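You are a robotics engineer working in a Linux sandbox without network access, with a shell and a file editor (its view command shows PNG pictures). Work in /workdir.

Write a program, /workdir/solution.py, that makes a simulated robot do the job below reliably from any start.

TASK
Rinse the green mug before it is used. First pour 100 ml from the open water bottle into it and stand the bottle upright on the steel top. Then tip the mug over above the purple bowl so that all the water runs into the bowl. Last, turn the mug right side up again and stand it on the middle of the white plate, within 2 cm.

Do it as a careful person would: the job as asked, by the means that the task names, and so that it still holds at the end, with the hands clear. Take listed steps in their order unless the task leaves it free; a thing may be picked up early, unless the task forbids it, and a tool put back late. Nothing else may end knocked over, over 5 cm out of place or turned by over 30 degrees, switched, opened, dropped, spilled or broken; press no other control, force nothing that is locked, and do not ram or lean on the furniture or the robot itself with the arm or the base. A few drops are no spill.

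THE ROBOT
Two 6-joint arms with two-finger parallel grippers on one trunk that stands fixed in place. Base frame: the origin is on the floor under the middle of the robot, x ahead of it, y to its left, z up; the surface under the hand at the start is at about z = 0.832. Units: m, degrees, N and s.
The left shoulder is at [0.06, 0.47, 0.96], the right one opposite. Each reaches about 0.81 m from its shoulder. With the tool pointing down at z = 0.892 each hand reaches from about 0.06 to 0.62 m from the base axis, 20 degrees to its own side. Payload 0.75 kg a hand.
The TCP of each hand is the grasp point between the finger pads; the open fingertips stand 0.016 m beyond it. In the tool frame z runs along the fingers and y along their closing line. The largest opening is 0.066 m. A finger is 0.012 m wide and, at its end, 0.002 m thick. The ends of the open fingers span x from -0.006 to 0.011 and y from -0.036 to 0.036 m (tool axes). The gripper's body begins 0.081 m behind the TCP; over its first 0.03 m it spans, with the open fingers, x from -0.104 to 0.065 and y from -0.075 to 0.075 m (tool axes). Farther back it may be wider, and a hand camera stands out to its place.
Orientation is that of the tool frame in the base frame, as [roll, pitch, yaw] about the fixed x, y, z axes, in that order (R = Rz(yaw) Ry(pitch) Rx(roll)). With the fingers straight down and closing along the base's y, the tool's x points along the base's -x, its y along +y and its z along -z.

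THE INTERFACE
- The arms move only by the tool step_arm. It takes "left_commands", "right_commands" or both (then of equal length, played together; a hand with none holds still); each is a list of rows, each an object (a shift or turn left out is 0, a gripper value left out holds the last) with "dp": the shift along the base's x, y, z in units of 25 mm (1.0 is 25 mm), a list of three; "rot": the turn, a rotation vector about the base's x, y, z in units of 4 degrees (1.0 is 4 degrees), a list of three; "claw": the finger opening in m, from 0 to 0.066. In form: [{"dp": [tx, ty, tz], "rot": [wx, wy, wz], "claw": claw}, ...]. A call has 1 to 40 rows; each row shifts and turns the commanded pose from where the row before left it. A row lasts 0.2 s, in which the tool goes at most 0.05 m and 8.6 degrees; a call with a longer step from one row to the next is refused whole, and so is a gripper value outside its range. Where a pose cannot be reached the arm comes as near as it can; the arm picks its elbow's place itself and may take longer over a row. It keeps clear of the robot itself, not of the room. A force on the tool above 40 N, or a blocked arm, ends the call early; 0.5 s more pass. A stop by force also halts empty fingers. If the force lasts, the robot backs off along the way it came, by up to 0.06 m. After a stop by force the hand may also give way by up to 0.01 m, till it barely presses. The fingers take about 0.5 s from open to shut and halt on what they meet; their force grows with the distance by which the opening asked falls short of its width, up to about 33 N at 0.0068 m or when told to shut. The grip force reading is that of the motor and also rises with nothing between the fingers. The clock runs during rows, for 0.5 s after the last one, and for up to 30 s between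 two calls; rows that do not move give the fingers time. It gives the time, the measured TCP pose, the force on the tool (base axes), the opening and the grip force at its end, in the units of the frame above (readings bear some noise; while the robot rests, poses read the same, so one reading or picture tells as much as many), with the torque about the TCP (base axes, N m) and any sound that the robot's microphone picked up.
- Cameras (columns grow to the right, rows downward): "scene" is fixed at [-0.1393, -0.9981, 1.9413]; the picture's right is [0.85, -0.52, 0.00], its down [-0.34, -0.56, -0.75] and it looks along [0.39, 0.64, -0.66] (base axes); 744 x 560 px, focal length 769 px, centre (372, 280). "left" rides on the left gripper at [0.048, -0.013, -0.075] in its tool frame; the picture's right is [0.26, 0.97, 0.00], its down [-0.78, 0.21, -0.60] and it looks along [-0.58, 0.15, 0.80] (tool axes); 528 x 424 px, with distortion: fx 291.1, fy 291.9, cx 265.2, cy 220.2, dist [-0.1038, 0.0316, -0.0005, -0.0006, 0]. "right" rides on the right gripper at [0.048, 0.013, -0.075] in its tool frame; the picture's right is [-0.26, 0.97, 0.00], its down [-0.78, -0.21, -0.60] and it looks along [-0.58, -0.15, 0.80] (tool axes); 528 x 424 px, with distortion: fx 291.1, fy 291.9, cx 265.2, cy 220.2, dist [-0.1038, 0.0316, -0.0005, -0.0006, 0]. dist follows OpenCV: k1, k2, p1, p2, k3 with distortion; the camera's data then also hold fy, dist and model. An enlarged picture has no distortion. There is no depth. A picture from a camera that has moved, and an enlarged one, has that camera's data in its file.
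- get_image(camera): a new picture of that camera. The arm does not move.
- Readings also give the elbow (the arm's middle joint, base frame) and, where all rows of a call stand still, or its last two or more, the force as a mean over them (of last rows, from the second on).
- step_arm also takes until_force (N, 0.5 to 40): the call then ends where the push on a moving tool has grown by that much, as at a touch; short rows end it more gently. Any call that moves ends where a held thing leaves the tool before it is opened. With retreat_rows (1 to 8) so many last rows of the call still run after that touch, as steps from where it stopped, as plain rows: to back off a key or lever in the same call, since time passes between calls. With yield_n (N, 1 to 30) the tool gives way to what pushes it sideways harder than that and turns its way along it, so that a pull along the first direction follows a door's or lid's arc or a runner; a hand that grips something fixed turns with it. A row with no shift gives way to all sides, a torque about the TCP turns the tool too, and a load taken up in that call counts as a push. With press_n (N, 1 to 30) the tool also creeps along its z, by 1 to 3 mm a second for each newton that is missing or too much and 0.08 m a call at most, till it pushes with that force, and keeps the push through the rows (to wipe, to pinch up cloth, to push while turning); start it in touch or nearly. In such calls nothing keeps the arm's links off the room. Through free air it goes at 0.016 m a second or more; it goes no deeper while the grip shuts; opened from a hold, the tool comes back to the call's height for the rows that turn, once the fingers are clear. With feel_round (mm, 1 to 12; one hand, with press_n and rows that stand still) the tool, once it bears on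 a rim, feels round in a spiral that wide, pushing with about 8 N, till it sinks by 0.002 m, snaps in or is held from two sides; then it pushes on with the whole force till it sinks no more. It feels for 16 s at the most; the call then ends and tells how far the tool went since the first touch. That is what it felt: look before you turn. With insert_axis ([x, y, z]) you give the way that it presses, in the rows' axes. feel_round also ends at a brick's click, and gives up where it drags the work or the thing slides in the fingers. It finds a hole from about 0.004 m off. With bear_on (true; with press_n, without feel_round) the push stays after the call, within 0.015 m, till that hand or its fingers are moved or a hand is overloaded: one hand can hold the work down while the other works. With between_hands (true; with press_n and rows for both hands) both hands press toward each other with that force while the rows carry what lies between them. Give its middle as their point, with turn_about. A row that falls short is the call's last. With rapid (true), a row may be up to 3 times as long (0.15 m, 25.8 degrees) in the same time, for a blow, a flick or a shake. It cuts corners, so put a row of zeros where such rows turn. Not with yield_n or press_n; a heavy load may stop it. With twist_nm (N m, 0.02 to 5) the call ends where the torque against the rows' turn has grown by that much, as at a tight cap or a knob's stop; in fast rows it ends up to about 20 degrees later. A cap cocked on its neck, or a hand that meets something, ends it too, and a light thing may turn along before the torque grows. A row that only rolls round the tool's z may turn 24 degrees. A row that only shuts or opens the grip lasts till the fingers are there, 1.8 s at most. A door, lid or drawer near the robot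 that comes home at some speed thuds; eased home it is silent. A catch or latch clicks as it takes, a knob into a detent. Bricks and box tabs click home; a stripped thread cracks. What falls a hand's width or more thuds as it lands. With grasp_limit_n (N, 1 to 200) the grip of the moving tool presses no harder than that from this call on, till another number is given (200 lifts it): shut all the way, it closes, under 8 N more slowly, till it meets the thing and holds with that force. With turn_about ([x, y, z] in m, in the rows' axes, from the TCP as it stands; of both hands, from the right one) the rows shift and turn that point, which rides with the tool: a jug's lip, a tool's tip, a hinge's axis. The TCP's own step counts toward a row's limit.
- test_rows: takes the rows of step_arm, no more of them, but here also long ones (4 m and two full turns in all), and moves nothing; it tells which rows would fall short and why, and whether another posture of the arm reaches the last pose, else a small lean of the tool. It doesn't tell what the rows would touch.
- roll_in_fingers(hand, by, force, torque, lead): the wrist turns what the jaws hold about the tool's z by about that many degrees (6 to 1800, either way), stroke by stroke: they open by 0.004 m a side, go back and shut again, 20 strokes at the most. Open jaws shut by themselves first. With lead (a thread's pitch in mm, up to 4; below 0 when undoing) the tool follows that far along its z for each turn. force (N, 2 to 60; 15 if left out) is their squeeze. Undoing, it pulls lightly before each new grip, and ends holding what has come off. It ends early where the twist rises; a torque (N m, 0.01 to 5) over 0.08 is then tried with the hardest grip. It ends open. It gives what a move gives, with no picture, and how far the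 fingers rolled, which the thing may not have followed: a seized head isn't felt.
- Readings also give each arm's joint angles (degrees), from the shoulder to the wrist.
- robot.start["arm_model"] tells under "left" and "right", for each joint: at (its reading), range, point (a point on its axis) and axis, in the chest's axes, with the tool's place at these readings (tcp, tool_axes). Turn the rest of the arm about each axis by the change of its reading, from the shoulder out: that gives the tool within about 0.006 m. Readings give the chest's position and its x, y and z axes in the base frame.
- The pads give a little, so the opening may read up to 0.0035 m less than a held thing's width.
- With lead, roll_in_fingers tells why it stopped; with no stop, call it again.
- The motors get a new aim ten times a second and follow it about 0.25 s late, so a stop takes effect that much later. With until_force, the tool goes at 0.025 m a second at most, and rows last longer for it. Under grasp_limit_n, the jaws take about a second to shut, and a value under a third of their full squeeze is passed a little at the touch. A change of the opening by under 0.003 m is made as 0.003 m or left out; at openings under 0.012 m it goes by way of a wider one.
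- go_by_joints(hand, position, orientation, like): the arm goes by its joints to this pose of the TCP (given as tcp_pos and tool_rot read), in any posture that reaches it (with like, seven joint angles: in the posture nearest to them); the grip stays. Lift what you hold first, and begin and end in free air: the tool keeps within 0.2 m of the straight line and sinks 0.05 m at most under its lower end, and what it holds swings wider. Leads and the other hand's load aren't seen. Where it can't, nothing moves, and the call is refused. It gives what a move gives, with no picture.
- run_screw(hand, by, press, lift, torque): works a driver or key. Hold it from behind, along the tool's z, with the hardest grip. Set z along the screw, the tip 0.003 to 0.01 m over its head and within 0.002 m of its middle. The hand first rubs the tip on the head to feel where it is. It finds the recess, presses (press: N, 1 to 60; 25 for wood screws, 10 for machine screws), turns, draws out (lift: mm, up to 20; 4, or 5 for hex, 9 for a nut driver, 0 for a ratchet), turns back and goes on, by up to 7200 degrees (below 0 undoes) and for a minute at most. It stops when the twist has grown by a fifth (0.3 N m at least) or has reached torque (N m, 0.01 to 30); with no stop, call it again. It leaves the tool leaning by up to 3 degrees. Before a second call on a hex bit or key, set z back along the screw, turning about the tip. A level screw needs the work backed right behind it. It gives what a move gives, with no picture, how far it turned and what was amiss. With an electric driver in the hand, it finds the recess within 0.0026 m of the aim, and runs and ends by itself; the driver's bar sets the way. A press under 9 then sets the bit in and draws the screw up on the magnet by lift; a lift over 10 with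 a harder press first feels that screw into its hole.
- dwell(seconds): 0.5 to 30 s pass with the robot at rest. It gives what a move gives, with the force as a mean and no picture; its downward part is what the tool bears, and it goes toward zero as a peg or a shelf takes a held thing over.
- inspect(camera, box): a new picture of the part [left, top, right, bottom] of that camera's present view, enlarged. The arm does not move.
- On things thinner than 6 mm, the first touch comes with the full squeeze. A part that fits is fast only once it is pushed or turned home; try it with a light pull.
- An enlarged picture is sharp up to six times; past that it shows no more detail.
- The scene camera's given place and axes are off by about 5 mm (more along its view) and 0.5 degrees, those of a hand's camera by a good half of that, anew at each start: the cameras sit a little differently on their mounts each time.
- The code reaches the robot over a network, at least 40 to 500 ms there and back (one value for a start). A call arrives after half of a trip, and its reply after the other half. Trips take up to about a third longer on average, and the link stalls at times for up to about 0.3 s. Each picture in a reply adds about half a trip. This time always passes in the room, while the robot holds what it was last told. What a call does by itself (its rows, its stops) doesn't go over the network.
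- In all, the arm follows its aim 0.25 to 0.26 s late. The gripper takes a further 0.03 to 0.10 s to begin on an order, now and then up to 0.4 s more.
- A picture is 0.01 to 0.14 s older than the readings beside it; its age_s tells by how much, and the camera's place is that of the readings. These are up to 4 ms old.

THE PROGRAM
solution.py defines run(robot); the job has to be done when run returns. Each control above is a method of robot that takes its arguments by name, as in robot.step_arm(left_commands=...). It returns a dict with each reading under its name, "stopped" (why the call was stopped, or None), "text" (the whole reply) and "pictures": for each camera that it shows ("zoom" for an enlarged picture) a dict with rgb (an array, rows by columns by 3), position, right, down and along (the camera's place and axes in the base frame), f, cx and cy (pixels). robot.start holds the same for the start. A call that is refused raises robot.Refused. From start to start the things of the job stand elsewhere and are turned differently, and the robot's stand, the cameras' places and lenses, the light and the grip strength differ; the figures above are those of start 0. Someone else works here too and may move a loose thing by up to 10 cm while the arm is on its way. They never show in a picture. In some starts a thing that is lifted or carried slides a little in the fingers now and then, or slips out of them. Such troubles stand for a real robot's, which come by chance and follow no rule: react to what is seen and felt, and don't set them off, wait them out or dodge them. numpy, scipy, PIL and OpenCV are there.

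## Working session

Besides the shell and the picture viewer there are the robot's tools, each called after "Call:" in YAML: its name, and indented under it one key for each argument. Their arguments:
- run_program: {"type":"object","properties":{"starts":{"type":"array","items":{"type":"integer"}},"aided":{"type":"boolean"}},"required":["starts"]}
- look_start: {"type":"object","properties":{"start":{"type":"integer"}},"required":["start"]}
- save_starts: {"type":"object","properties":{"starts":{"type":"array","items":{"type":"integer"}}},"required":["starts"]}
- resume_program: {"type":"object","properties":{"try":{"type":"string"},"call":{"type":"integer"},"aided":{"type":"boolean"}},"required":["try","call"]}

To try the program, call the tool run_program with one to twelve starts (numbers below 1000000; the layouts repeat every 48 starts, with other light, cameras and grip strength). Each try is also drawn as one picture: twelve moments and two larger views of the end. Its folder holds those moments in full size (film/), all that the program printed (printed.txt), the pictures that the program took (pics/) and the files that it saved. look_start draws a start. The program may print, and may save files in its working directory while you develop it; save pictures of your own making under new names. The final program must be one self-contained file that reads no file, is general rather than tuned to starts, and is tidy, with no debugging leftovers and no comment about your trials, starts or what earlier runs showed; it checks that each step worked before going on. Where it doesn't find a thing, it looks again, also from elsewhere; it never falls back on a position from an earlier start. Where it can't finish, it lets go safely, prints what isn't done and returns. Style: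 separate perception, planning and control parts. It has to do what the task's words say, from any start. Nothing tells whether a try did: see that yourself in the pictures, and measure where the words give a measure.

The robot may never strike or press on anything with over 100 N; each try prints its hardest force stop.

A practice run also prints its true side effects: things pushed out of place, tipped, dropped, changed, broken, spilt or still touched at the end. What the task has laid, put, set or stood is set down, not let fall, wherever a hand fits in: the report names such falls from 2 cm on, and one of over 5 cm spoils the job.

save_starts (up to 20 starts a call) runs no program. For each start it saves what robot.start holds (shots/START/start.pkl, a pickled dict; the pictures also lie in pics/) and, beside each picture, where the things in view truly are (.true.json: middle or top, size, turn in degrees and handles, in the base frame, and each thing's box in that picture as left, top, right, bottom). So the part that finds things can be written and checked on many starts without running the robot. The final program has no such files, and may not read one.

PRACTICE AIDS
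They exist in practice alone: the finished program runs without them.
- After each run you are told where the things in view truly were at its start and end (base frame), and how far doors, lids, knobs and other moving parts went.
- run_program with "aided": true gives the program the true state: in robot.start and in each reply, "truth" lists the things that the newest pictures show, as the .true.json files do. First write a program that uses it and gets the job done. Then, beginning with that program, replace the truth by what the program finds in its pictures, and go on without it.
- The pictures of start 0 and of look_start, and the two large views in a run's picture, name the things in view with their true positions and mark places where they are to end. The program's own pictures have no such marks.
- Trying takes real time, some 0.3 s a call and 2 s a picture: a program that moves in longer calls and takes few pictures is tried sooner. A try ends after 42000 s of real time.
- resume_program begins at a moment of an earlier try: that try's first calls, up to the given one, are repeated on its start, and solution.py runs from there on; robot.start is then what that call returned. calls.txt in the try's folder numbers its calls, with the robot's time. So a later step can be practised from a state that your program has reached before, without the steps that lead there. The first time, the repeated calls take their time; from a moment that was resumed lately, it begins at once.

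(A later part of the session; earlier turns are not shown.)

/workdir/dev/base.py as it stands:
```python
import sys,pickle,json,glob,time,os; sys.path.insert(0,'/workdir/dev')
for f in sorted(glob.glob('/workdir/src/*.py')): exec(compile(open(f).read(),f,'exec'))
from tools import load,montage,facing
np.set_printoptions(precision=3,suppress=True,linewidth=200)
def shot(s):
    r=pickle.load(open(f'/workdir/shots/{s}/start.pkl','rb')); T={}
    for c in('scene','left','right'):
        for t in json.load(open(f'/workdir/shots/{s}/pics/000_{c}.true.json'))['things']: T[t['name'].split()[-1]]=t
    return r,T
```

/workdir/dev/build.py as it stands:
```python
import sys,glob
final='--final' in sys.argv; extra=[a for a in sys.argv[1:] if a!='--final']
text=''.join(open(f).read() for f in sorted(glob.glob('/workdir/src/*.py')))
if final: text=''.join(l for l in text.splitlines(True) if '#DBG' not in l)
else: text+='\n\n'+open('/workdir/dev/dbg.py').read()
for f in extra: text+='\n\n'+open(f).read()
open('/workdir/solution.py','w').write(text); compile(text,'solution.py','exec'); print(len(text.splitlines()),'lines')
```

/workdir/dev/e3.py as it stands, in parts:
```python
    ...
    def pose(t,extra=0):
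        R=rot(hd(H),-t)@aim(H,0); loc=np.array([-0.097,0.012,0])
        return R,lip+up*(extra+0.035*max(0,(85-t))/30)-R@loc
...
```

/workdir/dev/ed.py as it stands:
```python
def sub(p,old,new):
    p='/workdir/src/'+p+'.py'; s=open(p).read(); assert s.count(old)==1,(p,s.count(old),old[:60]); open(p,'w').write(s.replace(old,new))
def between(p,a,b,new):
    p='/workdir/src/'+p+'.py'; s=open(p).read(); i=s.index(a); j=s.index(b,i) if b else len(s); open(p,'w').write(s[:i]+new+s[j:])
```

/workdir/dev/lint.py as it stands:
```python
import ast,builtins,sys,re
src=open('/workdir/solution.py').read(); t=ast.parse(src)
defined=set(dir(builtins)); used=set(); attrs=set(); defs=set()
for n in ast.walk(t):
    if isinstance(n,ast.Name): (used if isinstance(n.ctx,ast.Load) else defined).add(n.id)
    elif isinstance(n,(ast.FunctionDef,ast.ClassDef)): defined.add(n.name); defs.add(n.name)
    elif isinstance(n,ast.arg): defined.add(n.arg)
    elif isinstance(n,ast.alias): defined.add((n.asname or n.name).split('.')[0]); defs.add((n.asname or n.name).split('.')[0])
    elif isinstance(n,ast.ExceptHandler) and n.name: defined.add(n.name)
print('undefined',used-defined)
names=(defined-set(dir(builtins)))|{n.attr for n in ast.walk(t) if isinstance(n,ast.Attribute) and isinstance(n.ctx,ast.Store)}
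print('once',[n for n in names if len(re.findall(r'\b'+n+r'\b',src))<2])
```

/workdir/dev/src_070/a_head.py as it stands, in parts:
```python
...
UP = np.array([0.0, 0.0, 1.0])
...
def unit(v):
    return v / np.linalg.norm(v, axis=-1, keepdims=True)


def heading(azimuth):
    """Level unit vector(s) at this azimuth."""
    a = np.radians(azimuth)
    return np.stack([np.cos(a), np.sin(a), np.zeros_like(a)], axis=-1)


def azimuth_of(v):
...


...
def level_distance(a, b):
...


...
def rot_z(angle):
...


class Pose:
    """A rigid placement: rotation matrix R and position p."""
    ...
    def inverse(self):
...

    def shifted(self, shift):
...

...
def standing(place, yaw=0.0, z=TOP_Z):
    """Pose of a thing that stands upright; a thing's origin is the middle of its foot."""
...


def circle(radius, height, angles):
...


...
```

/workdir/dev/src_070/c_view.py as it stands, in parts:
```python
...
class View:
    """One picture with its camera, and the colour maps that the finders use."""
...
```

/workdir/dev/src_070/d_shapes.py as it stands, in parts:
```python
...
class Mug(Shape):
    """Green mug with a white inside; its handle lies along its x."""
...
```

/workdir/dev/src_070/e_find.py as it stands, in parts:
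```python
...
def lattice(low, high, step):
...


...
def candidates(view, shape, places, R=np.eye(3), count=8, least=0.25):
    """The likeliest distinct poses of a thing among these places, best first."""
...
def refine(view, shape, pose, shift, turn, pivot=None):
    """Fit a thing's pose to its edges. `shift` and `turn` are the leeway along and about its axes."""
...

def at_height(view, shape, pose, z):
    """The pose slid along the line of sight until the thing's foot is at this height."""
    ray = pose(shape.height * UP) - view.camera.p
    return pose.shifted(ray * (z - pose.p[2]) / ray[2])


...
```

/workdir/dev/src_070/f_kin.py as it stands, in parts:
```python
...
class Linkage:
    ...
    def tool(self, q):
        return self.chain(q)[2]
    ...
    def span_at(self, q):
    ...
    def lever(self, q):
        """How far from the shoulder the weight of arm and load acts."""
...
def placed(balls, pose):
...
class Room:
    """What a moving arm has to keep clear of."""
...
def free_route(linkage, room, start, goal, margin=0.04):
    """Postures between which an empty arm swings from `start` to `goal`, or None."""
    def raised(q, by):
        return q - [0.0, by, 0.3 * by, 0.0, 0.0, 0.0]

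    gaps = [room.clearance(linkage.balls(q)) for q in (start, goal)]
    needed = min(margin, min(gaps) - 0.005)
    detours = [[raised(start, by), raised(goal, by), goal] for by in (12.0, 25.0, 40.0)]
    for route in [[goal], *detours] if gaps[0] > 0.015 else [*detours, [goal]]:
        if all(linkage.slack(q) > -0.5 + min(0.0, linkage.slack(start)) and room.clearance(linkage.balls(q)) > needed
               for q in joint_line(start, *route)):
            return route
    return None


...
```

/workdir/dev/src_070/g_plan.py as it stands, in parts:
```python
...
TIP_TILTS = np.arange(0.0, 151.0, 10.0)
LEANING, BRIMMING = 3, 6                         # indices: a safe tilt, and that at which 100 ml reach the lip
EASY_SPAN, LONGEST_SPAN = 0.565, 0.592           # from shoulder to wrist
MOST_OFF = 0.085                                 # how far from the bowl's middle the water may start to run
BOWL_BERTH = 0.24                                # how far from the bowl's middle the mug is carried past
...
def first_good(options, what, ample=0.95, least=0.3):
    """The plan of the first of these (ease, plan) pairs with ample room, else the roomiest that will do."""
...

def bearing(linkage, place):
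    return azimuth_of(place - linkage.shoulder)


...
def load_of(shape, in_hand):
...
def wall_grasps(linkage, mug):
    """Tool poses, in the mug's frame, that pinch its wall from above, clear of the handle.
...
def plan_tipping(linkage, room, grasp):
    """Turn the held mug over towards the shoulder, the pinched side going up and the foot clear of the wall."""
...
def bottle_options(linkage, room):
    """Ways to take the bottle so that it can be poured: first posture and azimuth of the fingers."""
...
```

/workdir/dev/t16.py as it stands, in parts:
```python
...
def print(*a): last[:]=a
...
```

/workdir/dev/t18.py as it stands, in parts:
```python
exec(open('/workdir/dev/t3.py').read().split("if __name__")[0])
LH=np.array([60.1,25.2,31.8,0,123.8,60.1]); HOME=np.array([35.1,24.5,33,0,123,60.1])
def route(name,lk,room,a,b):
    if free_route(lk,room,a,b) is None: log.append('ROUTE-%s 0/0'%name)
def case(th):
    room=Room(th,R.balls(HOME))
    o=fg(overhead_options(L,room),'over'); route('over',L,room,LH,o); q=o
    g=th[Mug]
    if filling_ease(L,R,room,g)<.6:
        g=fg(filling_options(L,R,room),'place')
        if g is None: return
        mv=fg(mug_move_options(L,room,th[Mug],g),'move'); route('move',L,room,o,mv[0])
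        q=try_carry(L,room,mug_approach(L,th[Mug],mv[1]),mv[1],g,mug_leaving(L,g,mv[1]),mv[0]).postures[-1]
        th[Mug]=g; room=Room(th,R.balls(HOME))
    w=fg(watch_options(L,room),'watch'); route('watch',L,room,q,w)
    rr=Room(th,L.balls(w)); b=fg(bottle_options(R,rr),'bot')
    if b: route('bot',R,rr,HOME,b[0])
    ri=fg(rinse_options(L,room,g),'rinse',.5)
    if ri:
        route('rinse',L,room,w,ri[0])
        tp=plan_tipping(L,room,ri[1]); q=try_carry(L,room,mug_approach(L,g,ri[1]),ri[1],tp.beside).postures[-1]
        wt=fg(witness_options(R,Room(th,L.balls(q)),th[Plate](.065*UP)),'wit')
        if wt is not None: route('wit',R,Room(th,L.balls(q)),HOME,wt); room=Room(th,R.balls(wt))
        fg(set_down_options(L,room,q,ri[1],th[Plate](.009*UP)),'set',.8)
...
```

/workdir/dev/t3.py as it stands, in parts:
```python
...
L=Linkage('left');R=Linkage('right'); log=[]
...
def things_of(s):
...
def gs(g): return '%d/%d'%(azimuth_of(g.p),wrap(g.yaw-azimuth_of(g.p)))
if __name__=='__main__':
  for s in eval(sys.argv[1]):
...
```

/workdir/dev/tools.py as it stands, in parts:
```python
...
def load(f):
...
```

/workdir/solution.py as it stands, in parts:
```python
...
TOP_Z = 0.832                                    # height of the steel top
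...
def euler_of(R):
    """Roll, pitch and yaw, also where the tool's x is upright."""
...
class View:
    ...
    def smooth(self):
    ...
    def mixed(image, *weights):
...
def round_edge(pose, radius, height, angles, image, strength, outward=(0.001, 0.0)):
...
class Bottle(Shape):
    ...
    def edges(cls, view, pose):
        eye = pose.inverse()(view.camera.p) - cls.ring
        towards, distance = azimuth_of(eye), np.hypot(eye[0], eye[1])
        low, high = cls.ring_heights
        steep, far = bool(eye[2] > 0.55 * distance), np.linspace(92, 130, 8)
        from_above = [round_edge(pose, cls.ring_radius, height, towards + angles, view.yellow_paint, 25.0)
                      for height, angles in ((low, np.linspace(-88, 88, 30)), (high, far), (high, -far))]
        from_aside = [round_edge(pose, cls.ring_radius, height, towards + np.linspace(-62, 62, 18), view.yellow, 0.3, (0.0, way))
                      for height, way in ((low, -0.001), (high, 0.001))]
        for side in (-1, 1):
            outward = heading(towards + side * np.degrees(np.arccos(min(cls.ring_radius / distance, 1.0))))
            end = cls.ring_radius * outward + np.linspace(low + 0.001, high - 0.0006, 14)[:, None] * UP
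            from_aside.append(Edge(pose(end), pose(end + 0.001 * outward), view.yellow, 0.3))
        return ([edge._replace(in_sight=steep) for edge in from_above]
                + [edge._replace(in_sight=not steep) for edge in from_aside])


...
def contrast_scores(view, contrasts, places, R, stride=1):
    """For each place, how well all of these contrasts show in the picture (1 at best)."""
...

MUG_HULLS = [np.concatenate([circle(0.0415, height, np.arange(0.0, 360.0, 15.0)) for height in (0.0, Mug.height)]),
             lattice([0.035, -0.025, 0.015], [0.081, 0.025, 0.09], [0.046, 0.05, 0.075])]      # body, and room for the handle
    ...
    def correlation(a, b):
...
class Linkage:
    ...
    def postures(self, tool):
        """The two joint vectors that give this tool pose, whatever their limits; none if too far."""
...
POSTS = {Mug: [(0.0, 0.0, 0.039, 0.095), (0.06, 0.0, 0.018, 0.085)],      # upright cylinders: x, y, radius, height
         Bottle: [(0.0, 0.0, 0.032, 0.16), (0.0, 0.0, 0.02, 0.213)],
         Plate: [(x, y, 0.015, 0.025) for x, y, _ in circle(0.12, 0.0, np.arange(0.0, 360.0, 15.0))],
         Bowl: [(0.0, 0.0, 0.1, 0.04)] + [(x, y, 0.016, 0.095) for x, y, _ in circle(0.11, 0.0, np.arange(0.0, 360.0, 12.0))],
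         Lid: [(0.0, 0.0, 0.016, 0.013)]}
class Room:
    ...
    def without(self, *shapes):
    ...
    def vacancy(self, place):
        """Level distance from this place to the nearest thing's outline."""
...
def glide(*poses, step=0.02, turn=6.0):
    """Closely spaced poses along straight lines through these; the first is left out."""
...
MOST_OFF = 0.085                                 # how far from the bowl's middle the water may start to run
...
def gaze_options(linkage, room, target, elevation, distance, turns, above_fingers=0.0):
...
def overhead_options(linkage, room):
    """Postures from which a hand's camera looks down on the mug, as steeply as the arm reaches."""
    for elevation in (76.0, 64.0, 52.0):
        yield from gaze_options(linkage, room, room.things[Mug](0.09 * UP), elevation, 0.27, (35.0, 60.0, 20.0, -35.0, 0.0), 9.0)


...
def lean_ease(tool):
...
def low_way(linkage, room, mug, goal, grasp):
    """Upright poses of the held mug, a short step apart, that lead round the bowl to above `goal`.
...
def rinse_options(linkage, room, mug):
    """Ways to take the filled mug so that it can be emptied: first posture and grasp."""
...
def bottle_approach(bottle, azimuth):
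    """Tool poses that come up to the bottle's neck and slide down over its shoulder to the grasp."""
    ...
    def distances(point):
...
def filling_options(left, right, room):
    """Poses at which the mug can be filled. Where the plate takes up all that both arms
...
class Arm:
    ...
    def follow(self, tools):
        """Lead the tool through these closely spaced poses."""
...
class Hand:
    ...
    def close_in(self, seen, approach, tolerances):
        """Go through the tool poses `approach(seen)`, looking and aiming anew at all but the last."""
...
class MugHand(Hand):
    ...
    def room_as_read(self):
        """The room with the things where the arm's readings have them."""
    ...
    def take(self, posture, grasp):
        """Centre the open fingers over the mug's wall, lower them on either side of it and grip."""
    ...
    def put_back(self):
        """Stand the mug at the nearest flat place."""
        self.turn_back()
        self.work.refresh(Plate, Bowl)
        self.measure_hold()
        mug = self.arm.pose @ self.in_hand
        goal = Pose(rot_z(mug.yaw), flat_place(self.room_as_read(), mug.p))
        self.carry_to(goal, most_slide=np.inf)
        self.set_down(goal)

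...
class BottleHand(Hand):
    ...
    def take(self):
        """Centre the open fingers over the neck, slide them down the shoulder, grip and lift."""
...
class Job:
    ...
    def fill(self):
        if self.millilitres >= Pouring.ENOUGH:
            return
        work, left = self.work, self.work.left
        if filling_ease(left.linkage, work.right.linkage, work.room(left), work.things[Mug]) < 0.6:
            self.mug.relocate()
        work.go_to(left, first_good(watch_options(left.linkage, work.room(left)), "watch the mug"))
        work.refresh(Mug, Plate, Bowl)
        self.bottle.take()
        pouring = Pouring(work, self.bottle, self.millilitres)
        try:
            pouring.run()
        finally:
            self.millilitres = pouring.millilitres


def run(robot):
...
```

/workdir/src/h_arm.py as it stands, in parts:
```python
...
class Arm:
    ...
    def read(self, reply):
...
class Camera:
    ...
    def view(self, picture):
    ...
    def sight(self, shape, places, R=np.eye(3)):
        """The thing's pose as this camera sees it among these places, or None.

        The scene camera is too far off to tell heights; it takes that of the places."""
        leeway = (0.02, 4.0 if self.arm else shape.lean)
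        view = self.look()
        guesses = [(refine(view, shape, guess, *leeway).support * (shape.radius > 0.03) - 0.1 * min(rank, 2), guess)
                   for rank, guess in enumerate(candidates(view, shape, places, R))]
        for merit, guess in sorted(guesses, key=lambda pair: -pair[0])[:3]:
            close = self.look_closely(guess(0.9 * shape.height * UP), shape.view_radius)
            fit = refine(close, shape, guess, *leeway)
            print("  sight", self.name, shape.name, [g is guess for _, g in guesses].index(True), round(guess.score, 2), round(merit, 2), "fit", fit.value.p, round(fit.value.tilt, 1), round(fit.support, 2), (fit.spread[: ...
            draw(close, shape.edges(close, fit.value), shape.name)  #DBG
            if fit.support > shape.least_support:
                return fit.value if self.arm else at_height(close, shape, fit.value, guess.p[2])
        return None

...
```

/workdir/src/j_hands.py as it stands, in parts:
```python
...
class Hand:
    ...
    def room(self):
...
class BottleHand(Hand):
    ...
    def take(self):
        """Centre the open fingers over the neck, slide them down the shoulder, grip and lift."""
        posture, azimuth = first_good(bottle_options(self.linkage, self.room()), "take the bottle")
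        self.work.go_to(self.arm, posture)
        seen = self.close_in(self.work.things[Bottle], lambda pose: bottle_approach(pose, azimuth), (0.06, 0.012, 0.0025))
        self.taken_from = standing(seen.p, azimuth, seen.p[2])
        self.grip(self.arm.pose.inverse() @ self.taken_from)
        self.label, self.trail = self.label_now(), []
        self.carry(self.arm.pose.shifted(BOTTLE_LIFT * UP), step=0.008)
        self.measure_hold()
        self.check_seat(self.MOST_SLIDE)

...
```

View /tmp/m130.png

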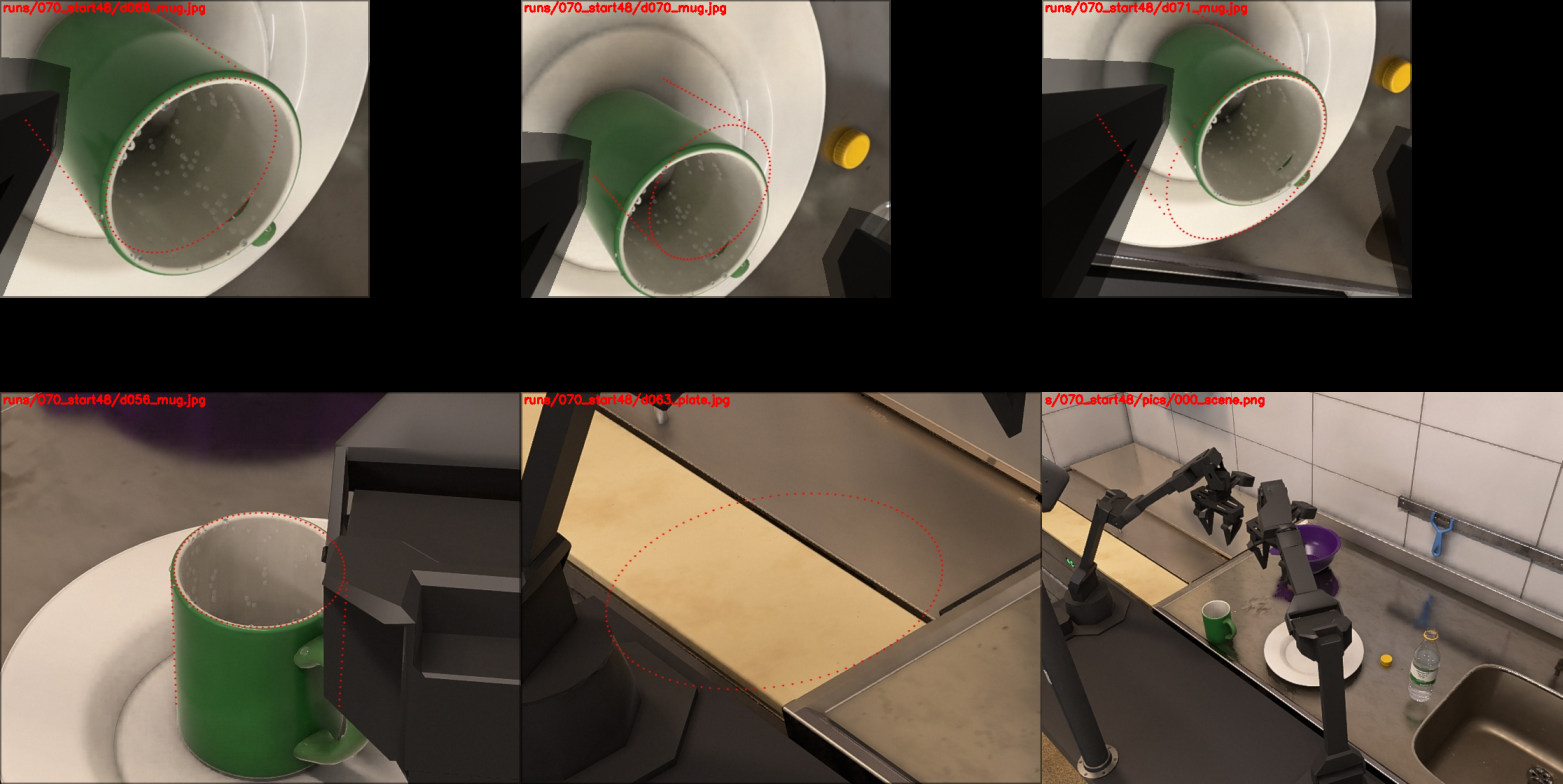

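```bash
cd /workdir; python3 - <<'E'
import sys; sys.path.insert(0,'dev')
from ed import *
sub('e_find','''def at_height(view''','''def refine_in_depth(view, shape, pose, shift, turn):
    """The same, begun nearer and farther as well unless the first fit is beyond doubt."""
    best, sight = refine(view, shape, pose, shift, turn), pose(shape.height * UP) - view.camera.p
    if best.support < 0.85:
        fits = [refine(view, shape, pose.shifted(depth * unit(sight)), shift, turn) for depth in (-0.014, 0.014)]
        best = max(best, *fits, key=lambda fit: fit.support)
    return best


def at_height(view''')
sub('h_arm','fit = refine(close, shape, guess, *leeway)','fit = (refine_in_depth if self.arm else refine)(close, shape, guess, *leeway)')
E
cat > dev/t19.py <<'E'
exec(open('/workdir/dev/base.py').read())
D='runs/070_start48/pics/'
fs=sorted(glob.glob(D+'*.png'))
for a,b in zip(fs,fs[1:]):
    if 'left' in a and 'zoom' in b and int(a.split('/')[-1][:3])>300:
        v,z=View(load(a)),View(load(b)); P=standing([.372,-.1205],z=.8395); sp=np.array([.07,.07,.03])
        c=candidates(v,Mug,P.p+lattice(-sp,sp,Mug.grid))
        if c:
            t=time.time(); f=refine(z,Mug,c[0],.02,4.); t=time.time()-t; g=refine_in_depth(z,Mug,c[0],.02,4.)
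            print(a[-12:],c[0].p,round(f.support,2),f.value.p,round(g.support,2),g.value.p,round(t,2))
            for d in (-.03,-.02,-.01,.01,.02,.03):
                s=unit(g.value(.095*UP)-z.camera.p); q=Pose(p=g.value(.095*UP)-.095*UP+d*s+[.003,.002,0]); print('    ',d,round(refine(z,Mug,q,.02,4.).support,2),round(refine_in_depth(z,Mug,q,.02,4.).support,2),end='')
            print()
E
python3 dev/t19.py; cat /tmp/t18a.txt /tmp/t18b.txt | grep "/" | head -20; wc -l /tmp/t18?.txt
```

```text
335_left.png [ 0.367 -0.145  0.809] 0.52 [ 0.358 -0.114  0.83 ] 0.96 [ 0.36  -0.119  0.85 ] 0.03
     -0.03 0.96 0.96     -0.02 0.96 0.96     -0.01 0.96 0.96     0.01 0.96 0.96     0.02 0.96 0.96     0.03 0.96 0.96
350_left.png [ 0.367 -0.12   0.84 ] 0.97 [ 0.362 -0.117  0.845] 0.97 [ 0.362 -0.117  0.845] 0.01
     -0.03 0.97 0.97     -0.02 0.97 0.97     -0.01 0.97 0.97     0.01 0.97 0.97     0.02 0.97 0.97     0.03 0.97 0.97
354_left.png [ 0.367 -0.135  0.809] 0.43 [ 0.37  -0.108  0.834] 0.44 [ 0.37  -0.108  0.834] 0.01
     -0.03 0.87 0.87     -0.02 0.86 0.86     -0.01 0.86 0.86     0.01 0.86 0.86     0.02 0.42 0.86     0.03 0.42 0.86
377_left.png [ 0.367 -0.12   0.84 ] 0.98 [ 0.362 -0.117  0.845] 0.98 [ 0.362 -0.117  0.845] 0.01
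     -0.03 0.98 0.98     -0.02 0.98 0.98     -0.01 0.98 0.98     0.01 0.98 0.98     0.02 0.98 0.98     0.03 0.98 0.98
381_left.png [ 0.367 -0.12   0.84 ] 0.92 [ 0.363 -0.119  0.846] 0.92 [ 0.363 -0.119  0.846] 0.02
     -0.03 0.34 0.92     -0.02 0.92 0.92     -0.01 0.92 0.92     0.01 0.92 0.92     0.02 0.92 0.92     0.03 0.92 0.92
385_left.png [ 0.367 -0.12   0.84 ] 0.88 [ 0.362 -0.12   0.848] 0.88 [ 0.362 -0.12   0.848] 0.01
     -0.03 0.37 0.88     -0.02 0.88 0.88     -0.01 0.88 0.88     0.01 0.88 0.88     0.02 0.88 0.88     0.03 0.65 0.88
 5 /tmp/t18a.txt
 5 /tmp/t18b.txt
10 total
```

```bash
cd /workdir; sed -i 's/for depth in (-0.014, 0.014)\]/for depth in (-0.04, -0.02, 0.02, 0.04)]/' src/e_find.py; python3 dev/t19.py | grep png; sleep 420; cat /tmp/t18a.txt /tmp/t18b.txt | grep "/" | cut -c1-260| head -40; wc -l /tmp/t18?.txt
```

```text
335_left.png [ 0.367 -0.145  0.809] 0.52 [ 0.358 -0.114  0.83 ] 0.96 [ 0.36  -0.119  0.851] 0.03
350_left.png [ 0.367 -0.12   0.84 ] 0.97 [ 0.362 -0.117  0.845] 0.97 [ 0.362 -0.117  0.845] 0.01
354_left.png [ 0.367 -0.135  0.809] 0.43 [ 0.37  -0.108  0.834] 0.86 [ 0.37  -0.116  0.849] 0.01
377_left.png [ 0.367 -0.12   0.84 ] 0.98 [ 0.362 -0.117  0.845] 0.98 [ 0.362 -0.117  0.845] 0.02
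381_left.png [ 0.367 -0.12   0.84 ] 0.92 [ 0.363 -0.119  0.846] 0.92 [ 0.363 -0.119  0.846] 0.03
385_left.png [ 0.367 -0.12   0.84 ] 0.88 [ 0.362 -0.12   0.848] 0.88 [ 0.362 -0.12   0.848] 0.01
14 rinse 0.00/12 {'mug': [0.272, 0.135], 'bowl': [0.754, 0.142], 'plate': [0.432, -0.046], 'bottle': [0.326, -0.262], 'lid': [0.485, -0.254]} 2s
50 ROUTE-bot 0/0 {'mug': [0.401, 0.425], 'bowl': [0.742, 0.284], 'plate': [0.425, 0.083], 'bottle': [0.355, -0.295], 'lid': [0.536, -0.256]} 9s
158 rinse -0.14/10 {'mug': [0.278, 0.222], 'bowl': [0.766, 0.157], 'plate': [0.432, -0.031], 'bottle': [0.345, -0.253], 'lid': [0.51, -0.253]} 9s
  96 /tmp/t18a.txt
  96 /tmp/t18b.txt
 192 total
```

```bash
cd /workdir; grep -h "brim\|tipped" runs/067_start14/log.txt; cat > dev/t20.py <<'E'
exec(open('/workdir/dev/t3.py').read().split("if __name__")[0])
rows=[]
for s in range(48):
    th=things_of(s); g=next(wall_grasps(L,th[Mug])); o=[]
    for d in (0,.015,.03):
        t=dict(th); t[Bowl]=th[Bowl].shifted(d*heading(bearing(L,th[Bowl].p))); tp=plan_tipping(L,Room(t),g); o+=[round(tp.off,3),round(L.span_at(tp.forth[BRIMMING]),3)]
    rows.append((o[0],s,th[Bowl].p[:2],round(level_distance(th[Bowl].p,L.shoulder),3),*o))
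for r in sorted(rows,key=lambda r:-r[0])[:10]: print(*r[1:])
th=things_of(14); g=next(wall_grasps(L,th[Mug])); tp=plan_tipping(L,Room(th),g)
lip = g.inverse()(circle(Mug.radius, Mug.height, azimuth_of(g.p) + 180.0)); a=bearing(L,th[Bowl].p)
for t,q in zip(TIP_TILTS,tp.forth): print(t,q.round(),((L.tool(q)(lip)-th[Bowl](.095*UP))@rot_z(a)*1e3).round(),round(L.lever(q),3),placed(load_of(Mug,g.inverse()),L.tool(q))[:,0].max().round(3))
E
python3 dev/t20.py
```

```text
@@ brim 0.054 [ 0.1  1.  -0.5 -0.4  0.9  0.6] ('err rad/tan/z', [-13.0, -4.0, -2.0], 49, 'lever', 0.615)
@@ tipped [-0.1  0.   1.4  0.4 -0.7 -0.4] ('err rad/tan/z', [-14.0, -27.0, 4.0], 149, 'lever', 0.599)
24 [0.752 0.19 ] 0.747 0.074 0.592 0.089 0.592 0.103 0.592
14 [0.736 0.156] 0.745 0.072 0.592 0.087 0.592 0.102 0.592
1 [0.665 0.037] 0.744 0.071 0.592 0.086 0.592 0.101 0.592
41 [0.763 0.246] 0.738 0.065 0.592 0.08 0.592 0.095 0.592
46 [0.776 0.336] 0.728 0.064 0.584 0.079 0.584 0.094 0.584
26 [0.75  0.218] 0.735 0.062 0.592 0.077 0.592 0.092 0.592
32 [0.776 0.33 ] 0.73 0.061 0.588 0.076 0.588 0.091 0.588
35 [0.762 0.256] 0.734 0.061 0.592 0.076 0.592 0.091 0.592
38 [0.772 0.309] 0.73 0.061 0.588 0.076 0.588 0.091 0.588
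23 [0.729 0.172] 0.732 0.06 0.592 0.074 0.592 0.089 0.592
0.0 [ 25.  31.  52.   0.  98. -90.] [-319.    8.  141.] 0.502 0.515
10.0 [ 25.  31.  52.   0.  88. -90.] [-290.    8.  131.] 0.514 0.552
20.0 [ 25.  31.  52.   0.  78. -90.] [-260.    8.  125.] 0.526 0.59
30.0 [ 25.  32.  52.   0.  67. -90.] [-225.    8.  116.] 0.542 0.63
40.0 [ 25.  43.  34.  -0.  63. -90.] [-162.    8.  112.] 0.584 0.693
50.0 [ 25.  48.  35.  -0.  48. -90.] [-113.    8.   70.] 0.613 0.741
60.0 [ 25.  52.  36.  -0.  32. -90.] [-72.   8.  35.] 0.634 0.778
70.0 [ 25.  52.  40.  -0.  18. -90.] [-48.   8.  34.] 0.639 0.797
80.0 [ 25.  52.  45.  -0.   3. -90.] [-31.   8.  31.] 0.64 0.808
90.0 [ 25.  52.  50.  -0. -12. -90.] [-20.   8.  31.] 0.637 0.813
100.0 [ 25.  52.  52.  -0. -24. -90.] [-11.   8.  50.] 0.634 0.814
110.0 [ 25.  52.  52.  -0. -34. -90.] [-6.  8. 80.] 0.63 0.811
120.0 [ 25.  52.  52.  -0. -44. -90.] [ -6.   8. 111.] 0.625 0.803
130.0 [ 25.  52.  52.  -0. -54. -90.] [-11.   8. 141.] 0.618 0.789
140.0 [ 25.  52.  52.  -0. -64. -90.] [-21.   8. 170.] 0.61 0.768
150.0 [ 25.  52.  52.  -0. -74. -90.] [-36.   8. 196.] 0.6 0.742
```

```bash
cd /workdir; python3 - <<'E'
import sys; sys.path.insert(0,'dev')
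from ed import *
sub('g_plan','MOST_OFF = 0.085 ','MOST_OFF = 0.102 ')
sub('f_kin','''    for route in [[goal], *detours] if gaps[0] > 0.015 else [*detours, [goal]]:
''','''    corners = [[raised(np.where(first, goal, start), by), goal] for by in (0.0, 15.0, 30.0)       # some joints go first
               for first in ([0, 1, 1, 1, 1, 1], [0, 0, 0, 1, 1, 1], [1, 1, 1, 0, 0, 0], [1, 0, 0, 0, 0, 0])]
    for route in [[goal], *detours, *corners] if gaps[0] > 0.015 else [*detours, [goal], *corners]:
''')
E
python3 dev/t18.py '[14,50]' Mug;  python3 dev/t18.py '[158]' None; python3 dev/t17.py | sed -n '/---/,$p' | grep -E "True|False"
```

```text
14  2s
50 ROUTE-bot 0/0 {'mug': [0.401, 0.425], 'bowl': [0.742, 0.284], 'plate': [0.425, 0.083], 'bottle': [0.355, -0.295], 'lid': [0.536, -0.256]} 9s
158  9s
-21.28729276840619 [ 95.  23. 103. -74. 111. 129.] 14.91720418530872 0.046 0.118 True
-21.28729276840619 [ 95.  23. 103. -74. 111. 129.] 14.91720418530872 0.115 0.118 True
-21.28729276840619 [  95.   23.  103.  106. -111.  -51.] -6.082795814691281 0.046 0.118 False
-21.28729276840619 [  95.   23.  103.  106. -111.  -51.] -6.082795814691281 0.115 0.118 True
```

```bash
cd /workdir; sed -i "s/is None: log.append('ROUTE-%s 0\/0'%name)/is None: log.append('ROUTE-%s 0\/0'%name); print(a,b,lk.slack(b),[round(room.clearance(lk.balls(p)),3) for p in joint_line(a,b,step=8)],[round(Room(room.things).clearance(lk.balls(p)),3) for p in joint_line(a,b,step=8)],room.things[Mug].p)/" dev/t18.py; python3 dev/t18.py '[50]' Mug
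```

```text
[ 35.1  24.5  33.    0.  123.   60.1] [ 91.697  14.784 120.375 -66.882 111.328 139.57 ] 14.671648907867421 [0.094, 0.061, 0.017, -0.024, -0.03, -0.05, -0.067, -0.038, -0.002, 0.014, 0.045] [0.094, 0.077, 0.068, 0.067, 0.072, 0.078, 0.077, 0.079, 0.086, 0.096, 0.108] [ 0.364 -0.13   0.832]
50 ROUTE-bot 0/0 {'mug': [0.401, 0.425], 'bowl': [0.742, 0.284], 'plate': [0.425, 0.083], 'bottle': [0.355, -0.295], 'lid': [0.536, -0.256]} 8s
```

```bash
cd /workdir; sed -e "s/    if b: route('bot'/    print([(round(e,2),p and (round(p[1]),free_route(R,rr,HOME,p[0]) is not None)) for e,p in bottle_options(R,rr)], [(round(e,2),None if p is None else p.round()) for e,p in watch_options(L,room)]); print(free_route(R,Room(th,L.balls(LH)),HOME,b[0]), free_route(L,Room(th,R.balls(b[0])),LH,w))\n    if b: route('bot'/" dev/t18.py > /tmp/t18x.py; python3 /tmp/t18x.py '[50]' Mug
```

```text
[(np.float64(0.45), (61, True)), (np.float64(0.03), (76, True)), (-1.0, None), (-1.0, None), (np.float64(0.45), (1, True)), (np.float64(0.82), (-29, False))] [(np.float64(3.46), array([ 81.,  20.,  80., -73.,  52., -93.])), (np.float64(2.47), array([ 76.,  14.,  89., -75.,  37., -94.])), (np.float64(1.75), array([ 86.,  33.,  58., -70.,  73., -95.])), (np.float64(3.3), array([43., 24., 74., 71., 50., 96.])), (np.float64(-1.53), None), (np.float64(-0.42), array([ 39.,  50.,  27.,  68.,  79., 108.]))]
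[array([ 35.1,  12.5,  29.4,   0. , 123. ,  60.1]), array([ 91.697,   2.784, 116.775, -66.882, 111.328, 139.57 ]), array([ 91.697,  14.784, 120.375, -66.882, 111.328, 139.57 ])] [array([ 80.982,  19.83 ,  79.844, -73.377,  51.844, -92.551])]
[ 35.1  24.5  33.    0.  123.   60.1] [ 91.697  14.784 120.375 -66.882 111.328 139.57 ] 14.671648907867421 [0.094, 0.061, 0.017, -0.024, -0.03, -0.05, -0.067, -0.038, -0.002, 0.014, 0.045] [0.094, 0.077, 0.068, 0.067, 0.072, 0.078, 0.077, 0.079, 0.086, 0.096, 0.108] [ 0.364 -0.13   0.832]
50 ROUTE-bot 0/0 {'mug': [0.401, 0.425], 'bowl': [0.742, 0.284], 'plate': [0.425, 0.083], 'bottle': [0.355, -0.295], 'lid': [0.536, -0.256]} 9s
```

```bash
cd /workdir; python3 - <<'E'
import sys; sys.path.insert(0,'dev')
from ed import *
sub('j_hands','''        posture, azimuth = first_good(bottle_options(self.linkage, self.room()), "take the bottle")
''','''        options = within_swing(self.linkage, self.room(), self.arm.joints, bottle_options(self.linkage, self.room()))
        posture, azimuth = first_good(options, "take the bottle")
''')
sub('g_plan','''def bearing(linkage''','''def within_swing(linkage, room, start, options):
    """Those of these options to whose first posture the arm has a free way."""
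    return ((ease, plan) for ease, plan in options if plan and free_route(linkage, room, start, plan[0]))


def bearing(linkage''')
E
python3 dev/build.py --final; python3 dev/lint.py; for f in src/*.py; do awk -v f=$(basename $f .py) 'length>120 && $0 !~ /#DBG/ {print f":"FNR":"$0}' $f; done
```

```text
2216 lines
undefined set()
once ['__call__', '__matmul__']
c_view:98:        return np.clip(np.minimum(self.mixed(self.log, 0.0, -1.0, 1.0), self.mixed(self.log, 2.0, -2.0, 0.0)), -0.1, 0.35)
c_view:132:    best = np.argmax((np.minimum(fall, 1.0) + 0.2 * fall)[:, 1:-1] * (1 - 0.3 * (steps[1:-1] / steps[-1]) ** 2), axis=1) + 1
d_shapes:129:        return [round_edge(pose, cls.radius, cls.height - 0.002, np.arange(0.0, 360.0, 3.0), view.smooth[..., 2].copy(), 25.0)]
d_shapes:166:        from_aside = [round_edge(pose, cls.ring_radius, height, towards + np.linspace(-62, 62, 18), view.yellow, 0.3, (0.0, way))
e_find:39:    places = np.concatenate([places[np.argsort(-contrast_scores(view, look, places, R, stride=3))[:1200]] for look in looks])
e_find:70:        fits = [refine(view, shape, pose.shifted(depth * unit(sight)), shift, turn) for depth in (-0.04, -0.02, 0.02, 0.04)]
e_find:93:             lattice([0.035, -0.025, 0.015], [0.081, 0.025, 0.09], [0.046, 0.05, 0.075])]      # body, and room for the handle
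e_find:105:            for a, b, shares, outward in ((1, 0, np.linspace(0.12, 1, 16), [0, 0, 1]), (1, 2, np.linspace(0.2, 0.8, 5), [0, -side, 0]),
e_find:139:        rays = np.column_stack([(pixels - view.centre) / view.focal, np.ones(len(pixels))]) @ view.camera.R.T @ rot_z(ahead)
e_find:166:    fits = [refine(view, HeldMug, gripped.shifted(-slide * gripped.axis), (0.0007, 0.0007, 0.03), 2.0, pivot=np.zeros(3))
e_find:191:    match = correlation(first, now) / np.sqrt(np.maximum(correlation(first ** 2, ones) * correlation(ones, now ** 2), 1.0))
f_kin:26:        self.outstretched = 0.56 if side == "right" else 0.51      # span at which friction under load nears a force stop
f_kin:119:         Bowl: [(0.0, 0.0, 0.1, 0.04)] + [(x, y, 0.016, 0.095) for x, y, _ in circle(0.11, 0.0, np.arange(0.0, 360.0, 12.0))],
f_kin:130:        self.posts = np.array([self.TAP] + [[*pose([x, y, 0.0])[:2], radius, pose.p[2] + height] for shape, pose in things.items()
g_plan:110:        yield from gaze_options(linkage, room, room.things[Mug](0.09 * UP), elevation, 0.27, (35.0, 60.0, 20.0, -35.0, 0.0), 9.0)
g_plan:205:        yield min(trial.ease, lean_ease(approach[-1]), lean_ease(leaving[0])), trial.postures and (trial.postures[0], grasp)
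g_plan:263:            yield min(ease, trial.ease, (MOST_OFF + 0.01 - tipping.off) / 0.03), trial.postures and (trial.postures[0], grasp)
g_plan:374:    places = lattice([room.front_x + Mug.radius, centres[:, 1].min(), TOP_Z], [*centres[:, :2].max(axis=0), TOP_Z], 0.015)
g_plan:381:            + 5.0 * np.maximum(distances(right.shoulder) - 0.66, 0.0) + 2.0 * np.maximum(distances(left.shoulder) - 0.61, 0.0)
g_plan:396:    on_plate = [(plate + circle(PLATE_SIDE, Plate.well_height, bearing(right, plate) + turn), 0.04) for turn in (180.0, 120.0)]
h_arm:137:                self.read(self.robot.go_by_joints(hand=self.side, position=tool.p.tolist(), orientation=euler_of(tool.R),
h_arm:153:        steps = [{"claw": float(np.clip(step, 0.0, self.OPEN))} for step in np.linspace(self.width, width, rows + 1)[1:]]
j_hands:155:        for pose in low_way(self.linkage, self.room_as_read(), self.arm.pose @ self.in_hand, goal, self.in_hand.inverse()):
j_hands:178:        goal = first_good(filling_options(self.linkage, self.work.right.linkage, self.room()), "place the mug for filling")
j_hands:183:        if level_distance(things[Plate].p, plate.p) > 0.02 or not on_plate and self.room().without(Mug).vacancy(goal.p) < 0.065:
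j_hands:238:        self.take(*first_good(rinse_options(self.linkage, self.room(), things[Mug]), "take the mug", ample=0.5, least=0.05))
j_hands:332:        seen = self.close_in(self.work.things[Bottle], lambda pose: bottle_approach(pose, azimuth), (0.06, 0.012, 0.0025))
k_pour:128:        self.arm.follow(glide(self.arm.pose, running, turn=4.0) + [running] * int(seconds / 0.2) + glide(running, resting, turn=8.0))
```

```bash
cd /workdir; python3 - <<'E'
import sys; sys.path.insert(0,'dev')
from ed import *
sub('c_view','''        return np.clip(np.minimum(self.mixed(self.log, 0.0, -1.0, 1.0), self.mixed(self.log, 2.0, -2.0, 0.0)), -0.1, 0.35)
''','''        bluer, redder = self.mixed(self.log, 0.0, -1.0, 1.0), self.mixed(self.log, 2.0, -2.0, 0.0)
        return np.clip(np.minimum(bluer, redder), -0.1, 0.35)
''')
sub('c_view','''    best = np.argmax((np.minimum(fall, 1.0) + 0.2 * fall)[:, 1:-1] * (1 - 0.3 * (steps[1:-1] / steps[-1]) ** 2), axis=1) + 1
''','''    merit = (np.minimum(fall, 1.0) + 0.2 * fall) * (1 - 0.3 * (steps / steps[-1]) ** 2)
    best = np.argmax(merit[:, 1:-1], axis=1) + 1
''')
sub('d_shapes','''        return [round_edge(pose, cls.radius, cls.height - 0.002, np.arange(0.0, 360.0, 3.0), view.smooth[..., 2].copy(), 25.0)]
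''','''        blue = view.smooth[..., 2].copy()
        return [round_edge(pose, cls.radius, cls.height - 0.002, np.arange(0.0, 360.0, 3.0), blue, 25.0)]
''')
sub('d_shapes','''        steep, far = bool(eye[2] > 0.55 * distance), np.linspace(92, 130, 8)
''','''        steep, near, far = bool(eye[2] > 0.55 * distance), np.linspace(-62, 62, 18), np.linspace(92, 130, 8)
''')
sub('d_shapes','towards + np.linspace(-62, 62, 18), view.yellow','towards + near, view.yellow')
sub('e_find','''    places = np.concatenate([places[np.argsort(-contrast_scores(view, look, places, R, stride=3))[:1200]] for look in looks])
''','''    rough = [contrast_scores(view, look, places, R, stride=3) for look in looks]
    places = np.concatenate([places[np.argsort(-scores)[:1200]] for scores in rough])
''')
sub('e_find','''    best, sight = refine(view, shape, pose, shift, turn), pose(shape.height * UP) - view.camera.p''','''    best, sight = refine(view, shape, pose, shift, turn), unit(pose(shape.height * UP) - view.camera.p)''')
sub('e_find','depth * unit(sight)','depth * sight')
sub('e_find','''MUG_HULLS = [''','''# What a held mug hides: its body, and room for the handle.
MUG_HULLS = [''')
sub('e_find','''      # body, and room for the handle''','')
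sub('e_find','''[0, 0, 1]), (1, 2, np.linspace(0.2''','''[0, 0, 1]),
                                          (1, 2, np.linspace(0.2''')
sub('e_find','''        rays = np.column_stack([(pixels - view.centre) / view.focal, np.ones(len(pixels))]) @ view.camera.R.T @ rot_z(ahead)
''','''        rays = np.column_stack([(pixels - view.centre) / view.focal, np.ones(len(pixels))])
        rays = rays @ view.camera.R.T @ rot_z(ahead)
''')
sub('e_find','''    fits = [refine(view, HeldMug, gripped.shifted(-slide * gripped.axis), (0.0007, 0.0007, 0.03), 2.0, pivot=np.zeros(3))
            for slide in (0.0, 0.01, 0.022, 0.038)]
''','''    guesses = [gripped.shifted(-slide * gripped.axis) for slide in (0.0, 0.01, 0.022, 0.038)]
    fits = [refine(view, HeldMug, guess, (0.0007, 0.0007, 0.03), 2.0, pivot=np.zeros(3)) for guess in guesses]
''')
sub('e_find','''    match = correlation(first, now) / np.sqrt(np.maximum(correlation(first ** 2, ones) * correlation(ones, now ** 2), 1.0))
''','''    energy = correlation(first ** 2, ones) * correlation(ones, now ** 2)
    match = correlation(first, now) / np.sqrt(np.maximum(energy, 1.0))
''')
sub('f_kin','# span at which friction under load nears a force stop','# span at which friction nears a force stop')
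sub('f_kin','''         Bowl: [(0.0, 0.0, 0.1, 0.04)] + [(x, y, 0.016, 0.095) for x, y, _ in circle(0.11, 0.0, np.arange(0.0, 360.0, 12.0))],
''','''         Bowl: [(0.0, 0.0, 0.1, 0.04),
                *((x, y, 0.016, 0.095) for x, y, _ in circle(0.11, 0.0, np.arange(0.0, 360.0, 12.0)))],
''')
sub('f_kin','''pose.p[2] + height] for shape, pose in things.items()
                                            for x, y, radius, height in POSTS[shape]])''','''pose.p[2] + height]
                                            for shape, pose in things.items() for x, y, radius, height in POSTS[shape]])''')
sub('g_plan','''    for elevation in (76.0, 64.0, 52.0):
        yield from gaze_options(linkage, room, room.things[Mug](0.09 * UP), elevation''','''    mouth = room.things[Mug](0.09 * UP)
    for elevation in (76.0, 64.0, 52.0):
        yield from gaze_options(linkage, room, mouth, elevation''')
sub('g_plan','''        yield min(trial.ease, lean_ease(approach[-1]), lean_ease(leaving[0])), trial.postures and (trial.postures[0], grasp)
''','''        ease = min(trial.ease, lean_ease(approach[-1]), lean_ease(leaving[0]))
        yield ease, trial.postures and (trial.postures[0], grasp)
''')
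sub('g_plan','''            yield min(ease, trial.ease, (MOST_OFF + 0.01 - tipping.off) / 0.03), trial.postures and (trial.postures[0], grasp)
''','''            reach = (MOST_OFF + 0.01 - tipping.off) / 0.03
            yield min(ease, trial.ease, reach), trial.postures and (trial.postures[0], grasp)
''')
sub('g_plan','''    places = lattice([room.front_x + Mug.radius, centres[:, 1].min(), TOP_Z], [*centres[:, :2].max(axis=0), TOP_Z], 0.015)
''','''    low, high = [room.front_x + Mug.radius, centres[:, 1].min()], centres[:, :2].max(axis=0)
    places = lattice([*low, TOP_Z], [*high, TOP_Z], 0.015)
''')
sub('g_plan','''0.66, 0.0) + 2.0 * np.maximum(distances(left''','''0.66, 0.0)
            + 2.0 * np.maximum(distances(left''')
sub('g_plan','''bearing(right, plate) + turn), 0.04) for turn in (180.0, 120.0)]''','''bearing(right, plate) + turn), 0.04)
                for turn in (180.0, 120.0)]''')
sub('h_arm','''position=tool.p.tolist(), orientation=euler_of(tool.R),
                                                  like=np''','''position=tool.p.tolist(),
                                                  orientation=euler_of(tool.R), like=np''')
sub('h_arm','''        steps = [{"claw": float(np.clip(step, 0.0, self.OPEN))} for step in np.linspace(self.width, width, rows + 1)[1:]]
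''','''        widths = np.clip(np.linspace(self.width, width, rows + 1)[1:], 0.0, self.OPEN)
        steps = [{"claw": step} for step in widths.tolist()]
''')
sub('j_hands','''        for pose in low_way(self.linkage, self.room_as_read(), self.arm.pose @ self.in_hand, goal, self.in_hand.inverse()):
''','''        mug = self.arm.pose @ self.in_hand
        for pose in low_way(self.linkage, self.room_as_read(), mug, goal, self.in_hand.inverse()):
''')
sub('j_hands','''        goal = first_good(filling_options(self.linkage, self.work.right.linkage, self.room()), "place the mug for filling")
''','''        options = filling_options(self.linkage, self.work.right.linkage, self.room())
        goal = first_good(options, "place the mug for filling")
''')
sub('j_hands','''        if level_distance(things[Plate].p, plate.p) > 0.02 or not on_plate and self.room().without(Mug).vacancy(goal.p) < 0.065:
''','''        crowded = not on_plate and self.room().without(Mug).vacancy(goal.p) < 0.065
        if crowded or level_distance(things[Plate].p, plate.p) > 0.02:
''')
sub('j_hands','''        self.take(*first_good(rinse_options(self.linkage, self.room(), things[Mug]), "take the mug", ample=0.5, least=0.05))
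''','''        options = rinse_options(self.linkage, self.room(), things[Mug])
        self.take(*first_good(options, "take the mug", ample=0.5, least=0.05))
''')
sub('j_hands','''        seen = self.close_in(self.work.things[Bottle], lambda pose: bottle_approach(pose, azimuth), (0.06, 0.012, 0.0025))
''','''        approach = partial(bottle_approach, azimuth=azimuth)
        seen = self.close_in(self.work.things[Bottle], approach, (0.06, 0.012, 0.0025))
''')
sub('k_pour','''        self.arm.follow(glide(self.arm.pose, running, turn=4.0) + [running] * int(seconds / 0.2) + glide(running, resting, turn=8.0))
''','''        down, up = glide(self.arm.pose, running, turn=4.0), glide(running, resting, turn=8.0)
        self.arm.follow(down + [running] * int(seconds / 0.2) + up)
''')
sub('l_job','''            self.millilitres = pouring.millilitres
''','''            self.millilitres = pouring.millilitres
            print(f"The mug holds {self.millilitres:.0f} ml.")
''')
E
python3 dev/build.py --final; python3 dev/lint.py; awk 'length>120' solution.py; export OMP_NUM_THREADS=1 OPENBLAS_NUM_THREADS=1; (python3 dev/t18.py 'range(200,248)' Bottle > /tmp/t18a.txt 2>&1 &) ; python3 dev/t18.py 'range(300,348)' Plate > /tmp/t18b.txt 2>&1; sleep 20;  cat /tmp/t18a.txt /tmp/t18b.txt | grep "/" | cut -c1-260| head -40; wc -l /tmp/t18?.txt
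```

```text
2239 lines
undefined set()
once ['__call__', '__matmul__']
 48 /tmp/t18a.txt
 48 /tmp/t18b.txt
 96 total
```

```bash
cd /workdir; python3 dev/build.py
```

```text
2321 lines
```

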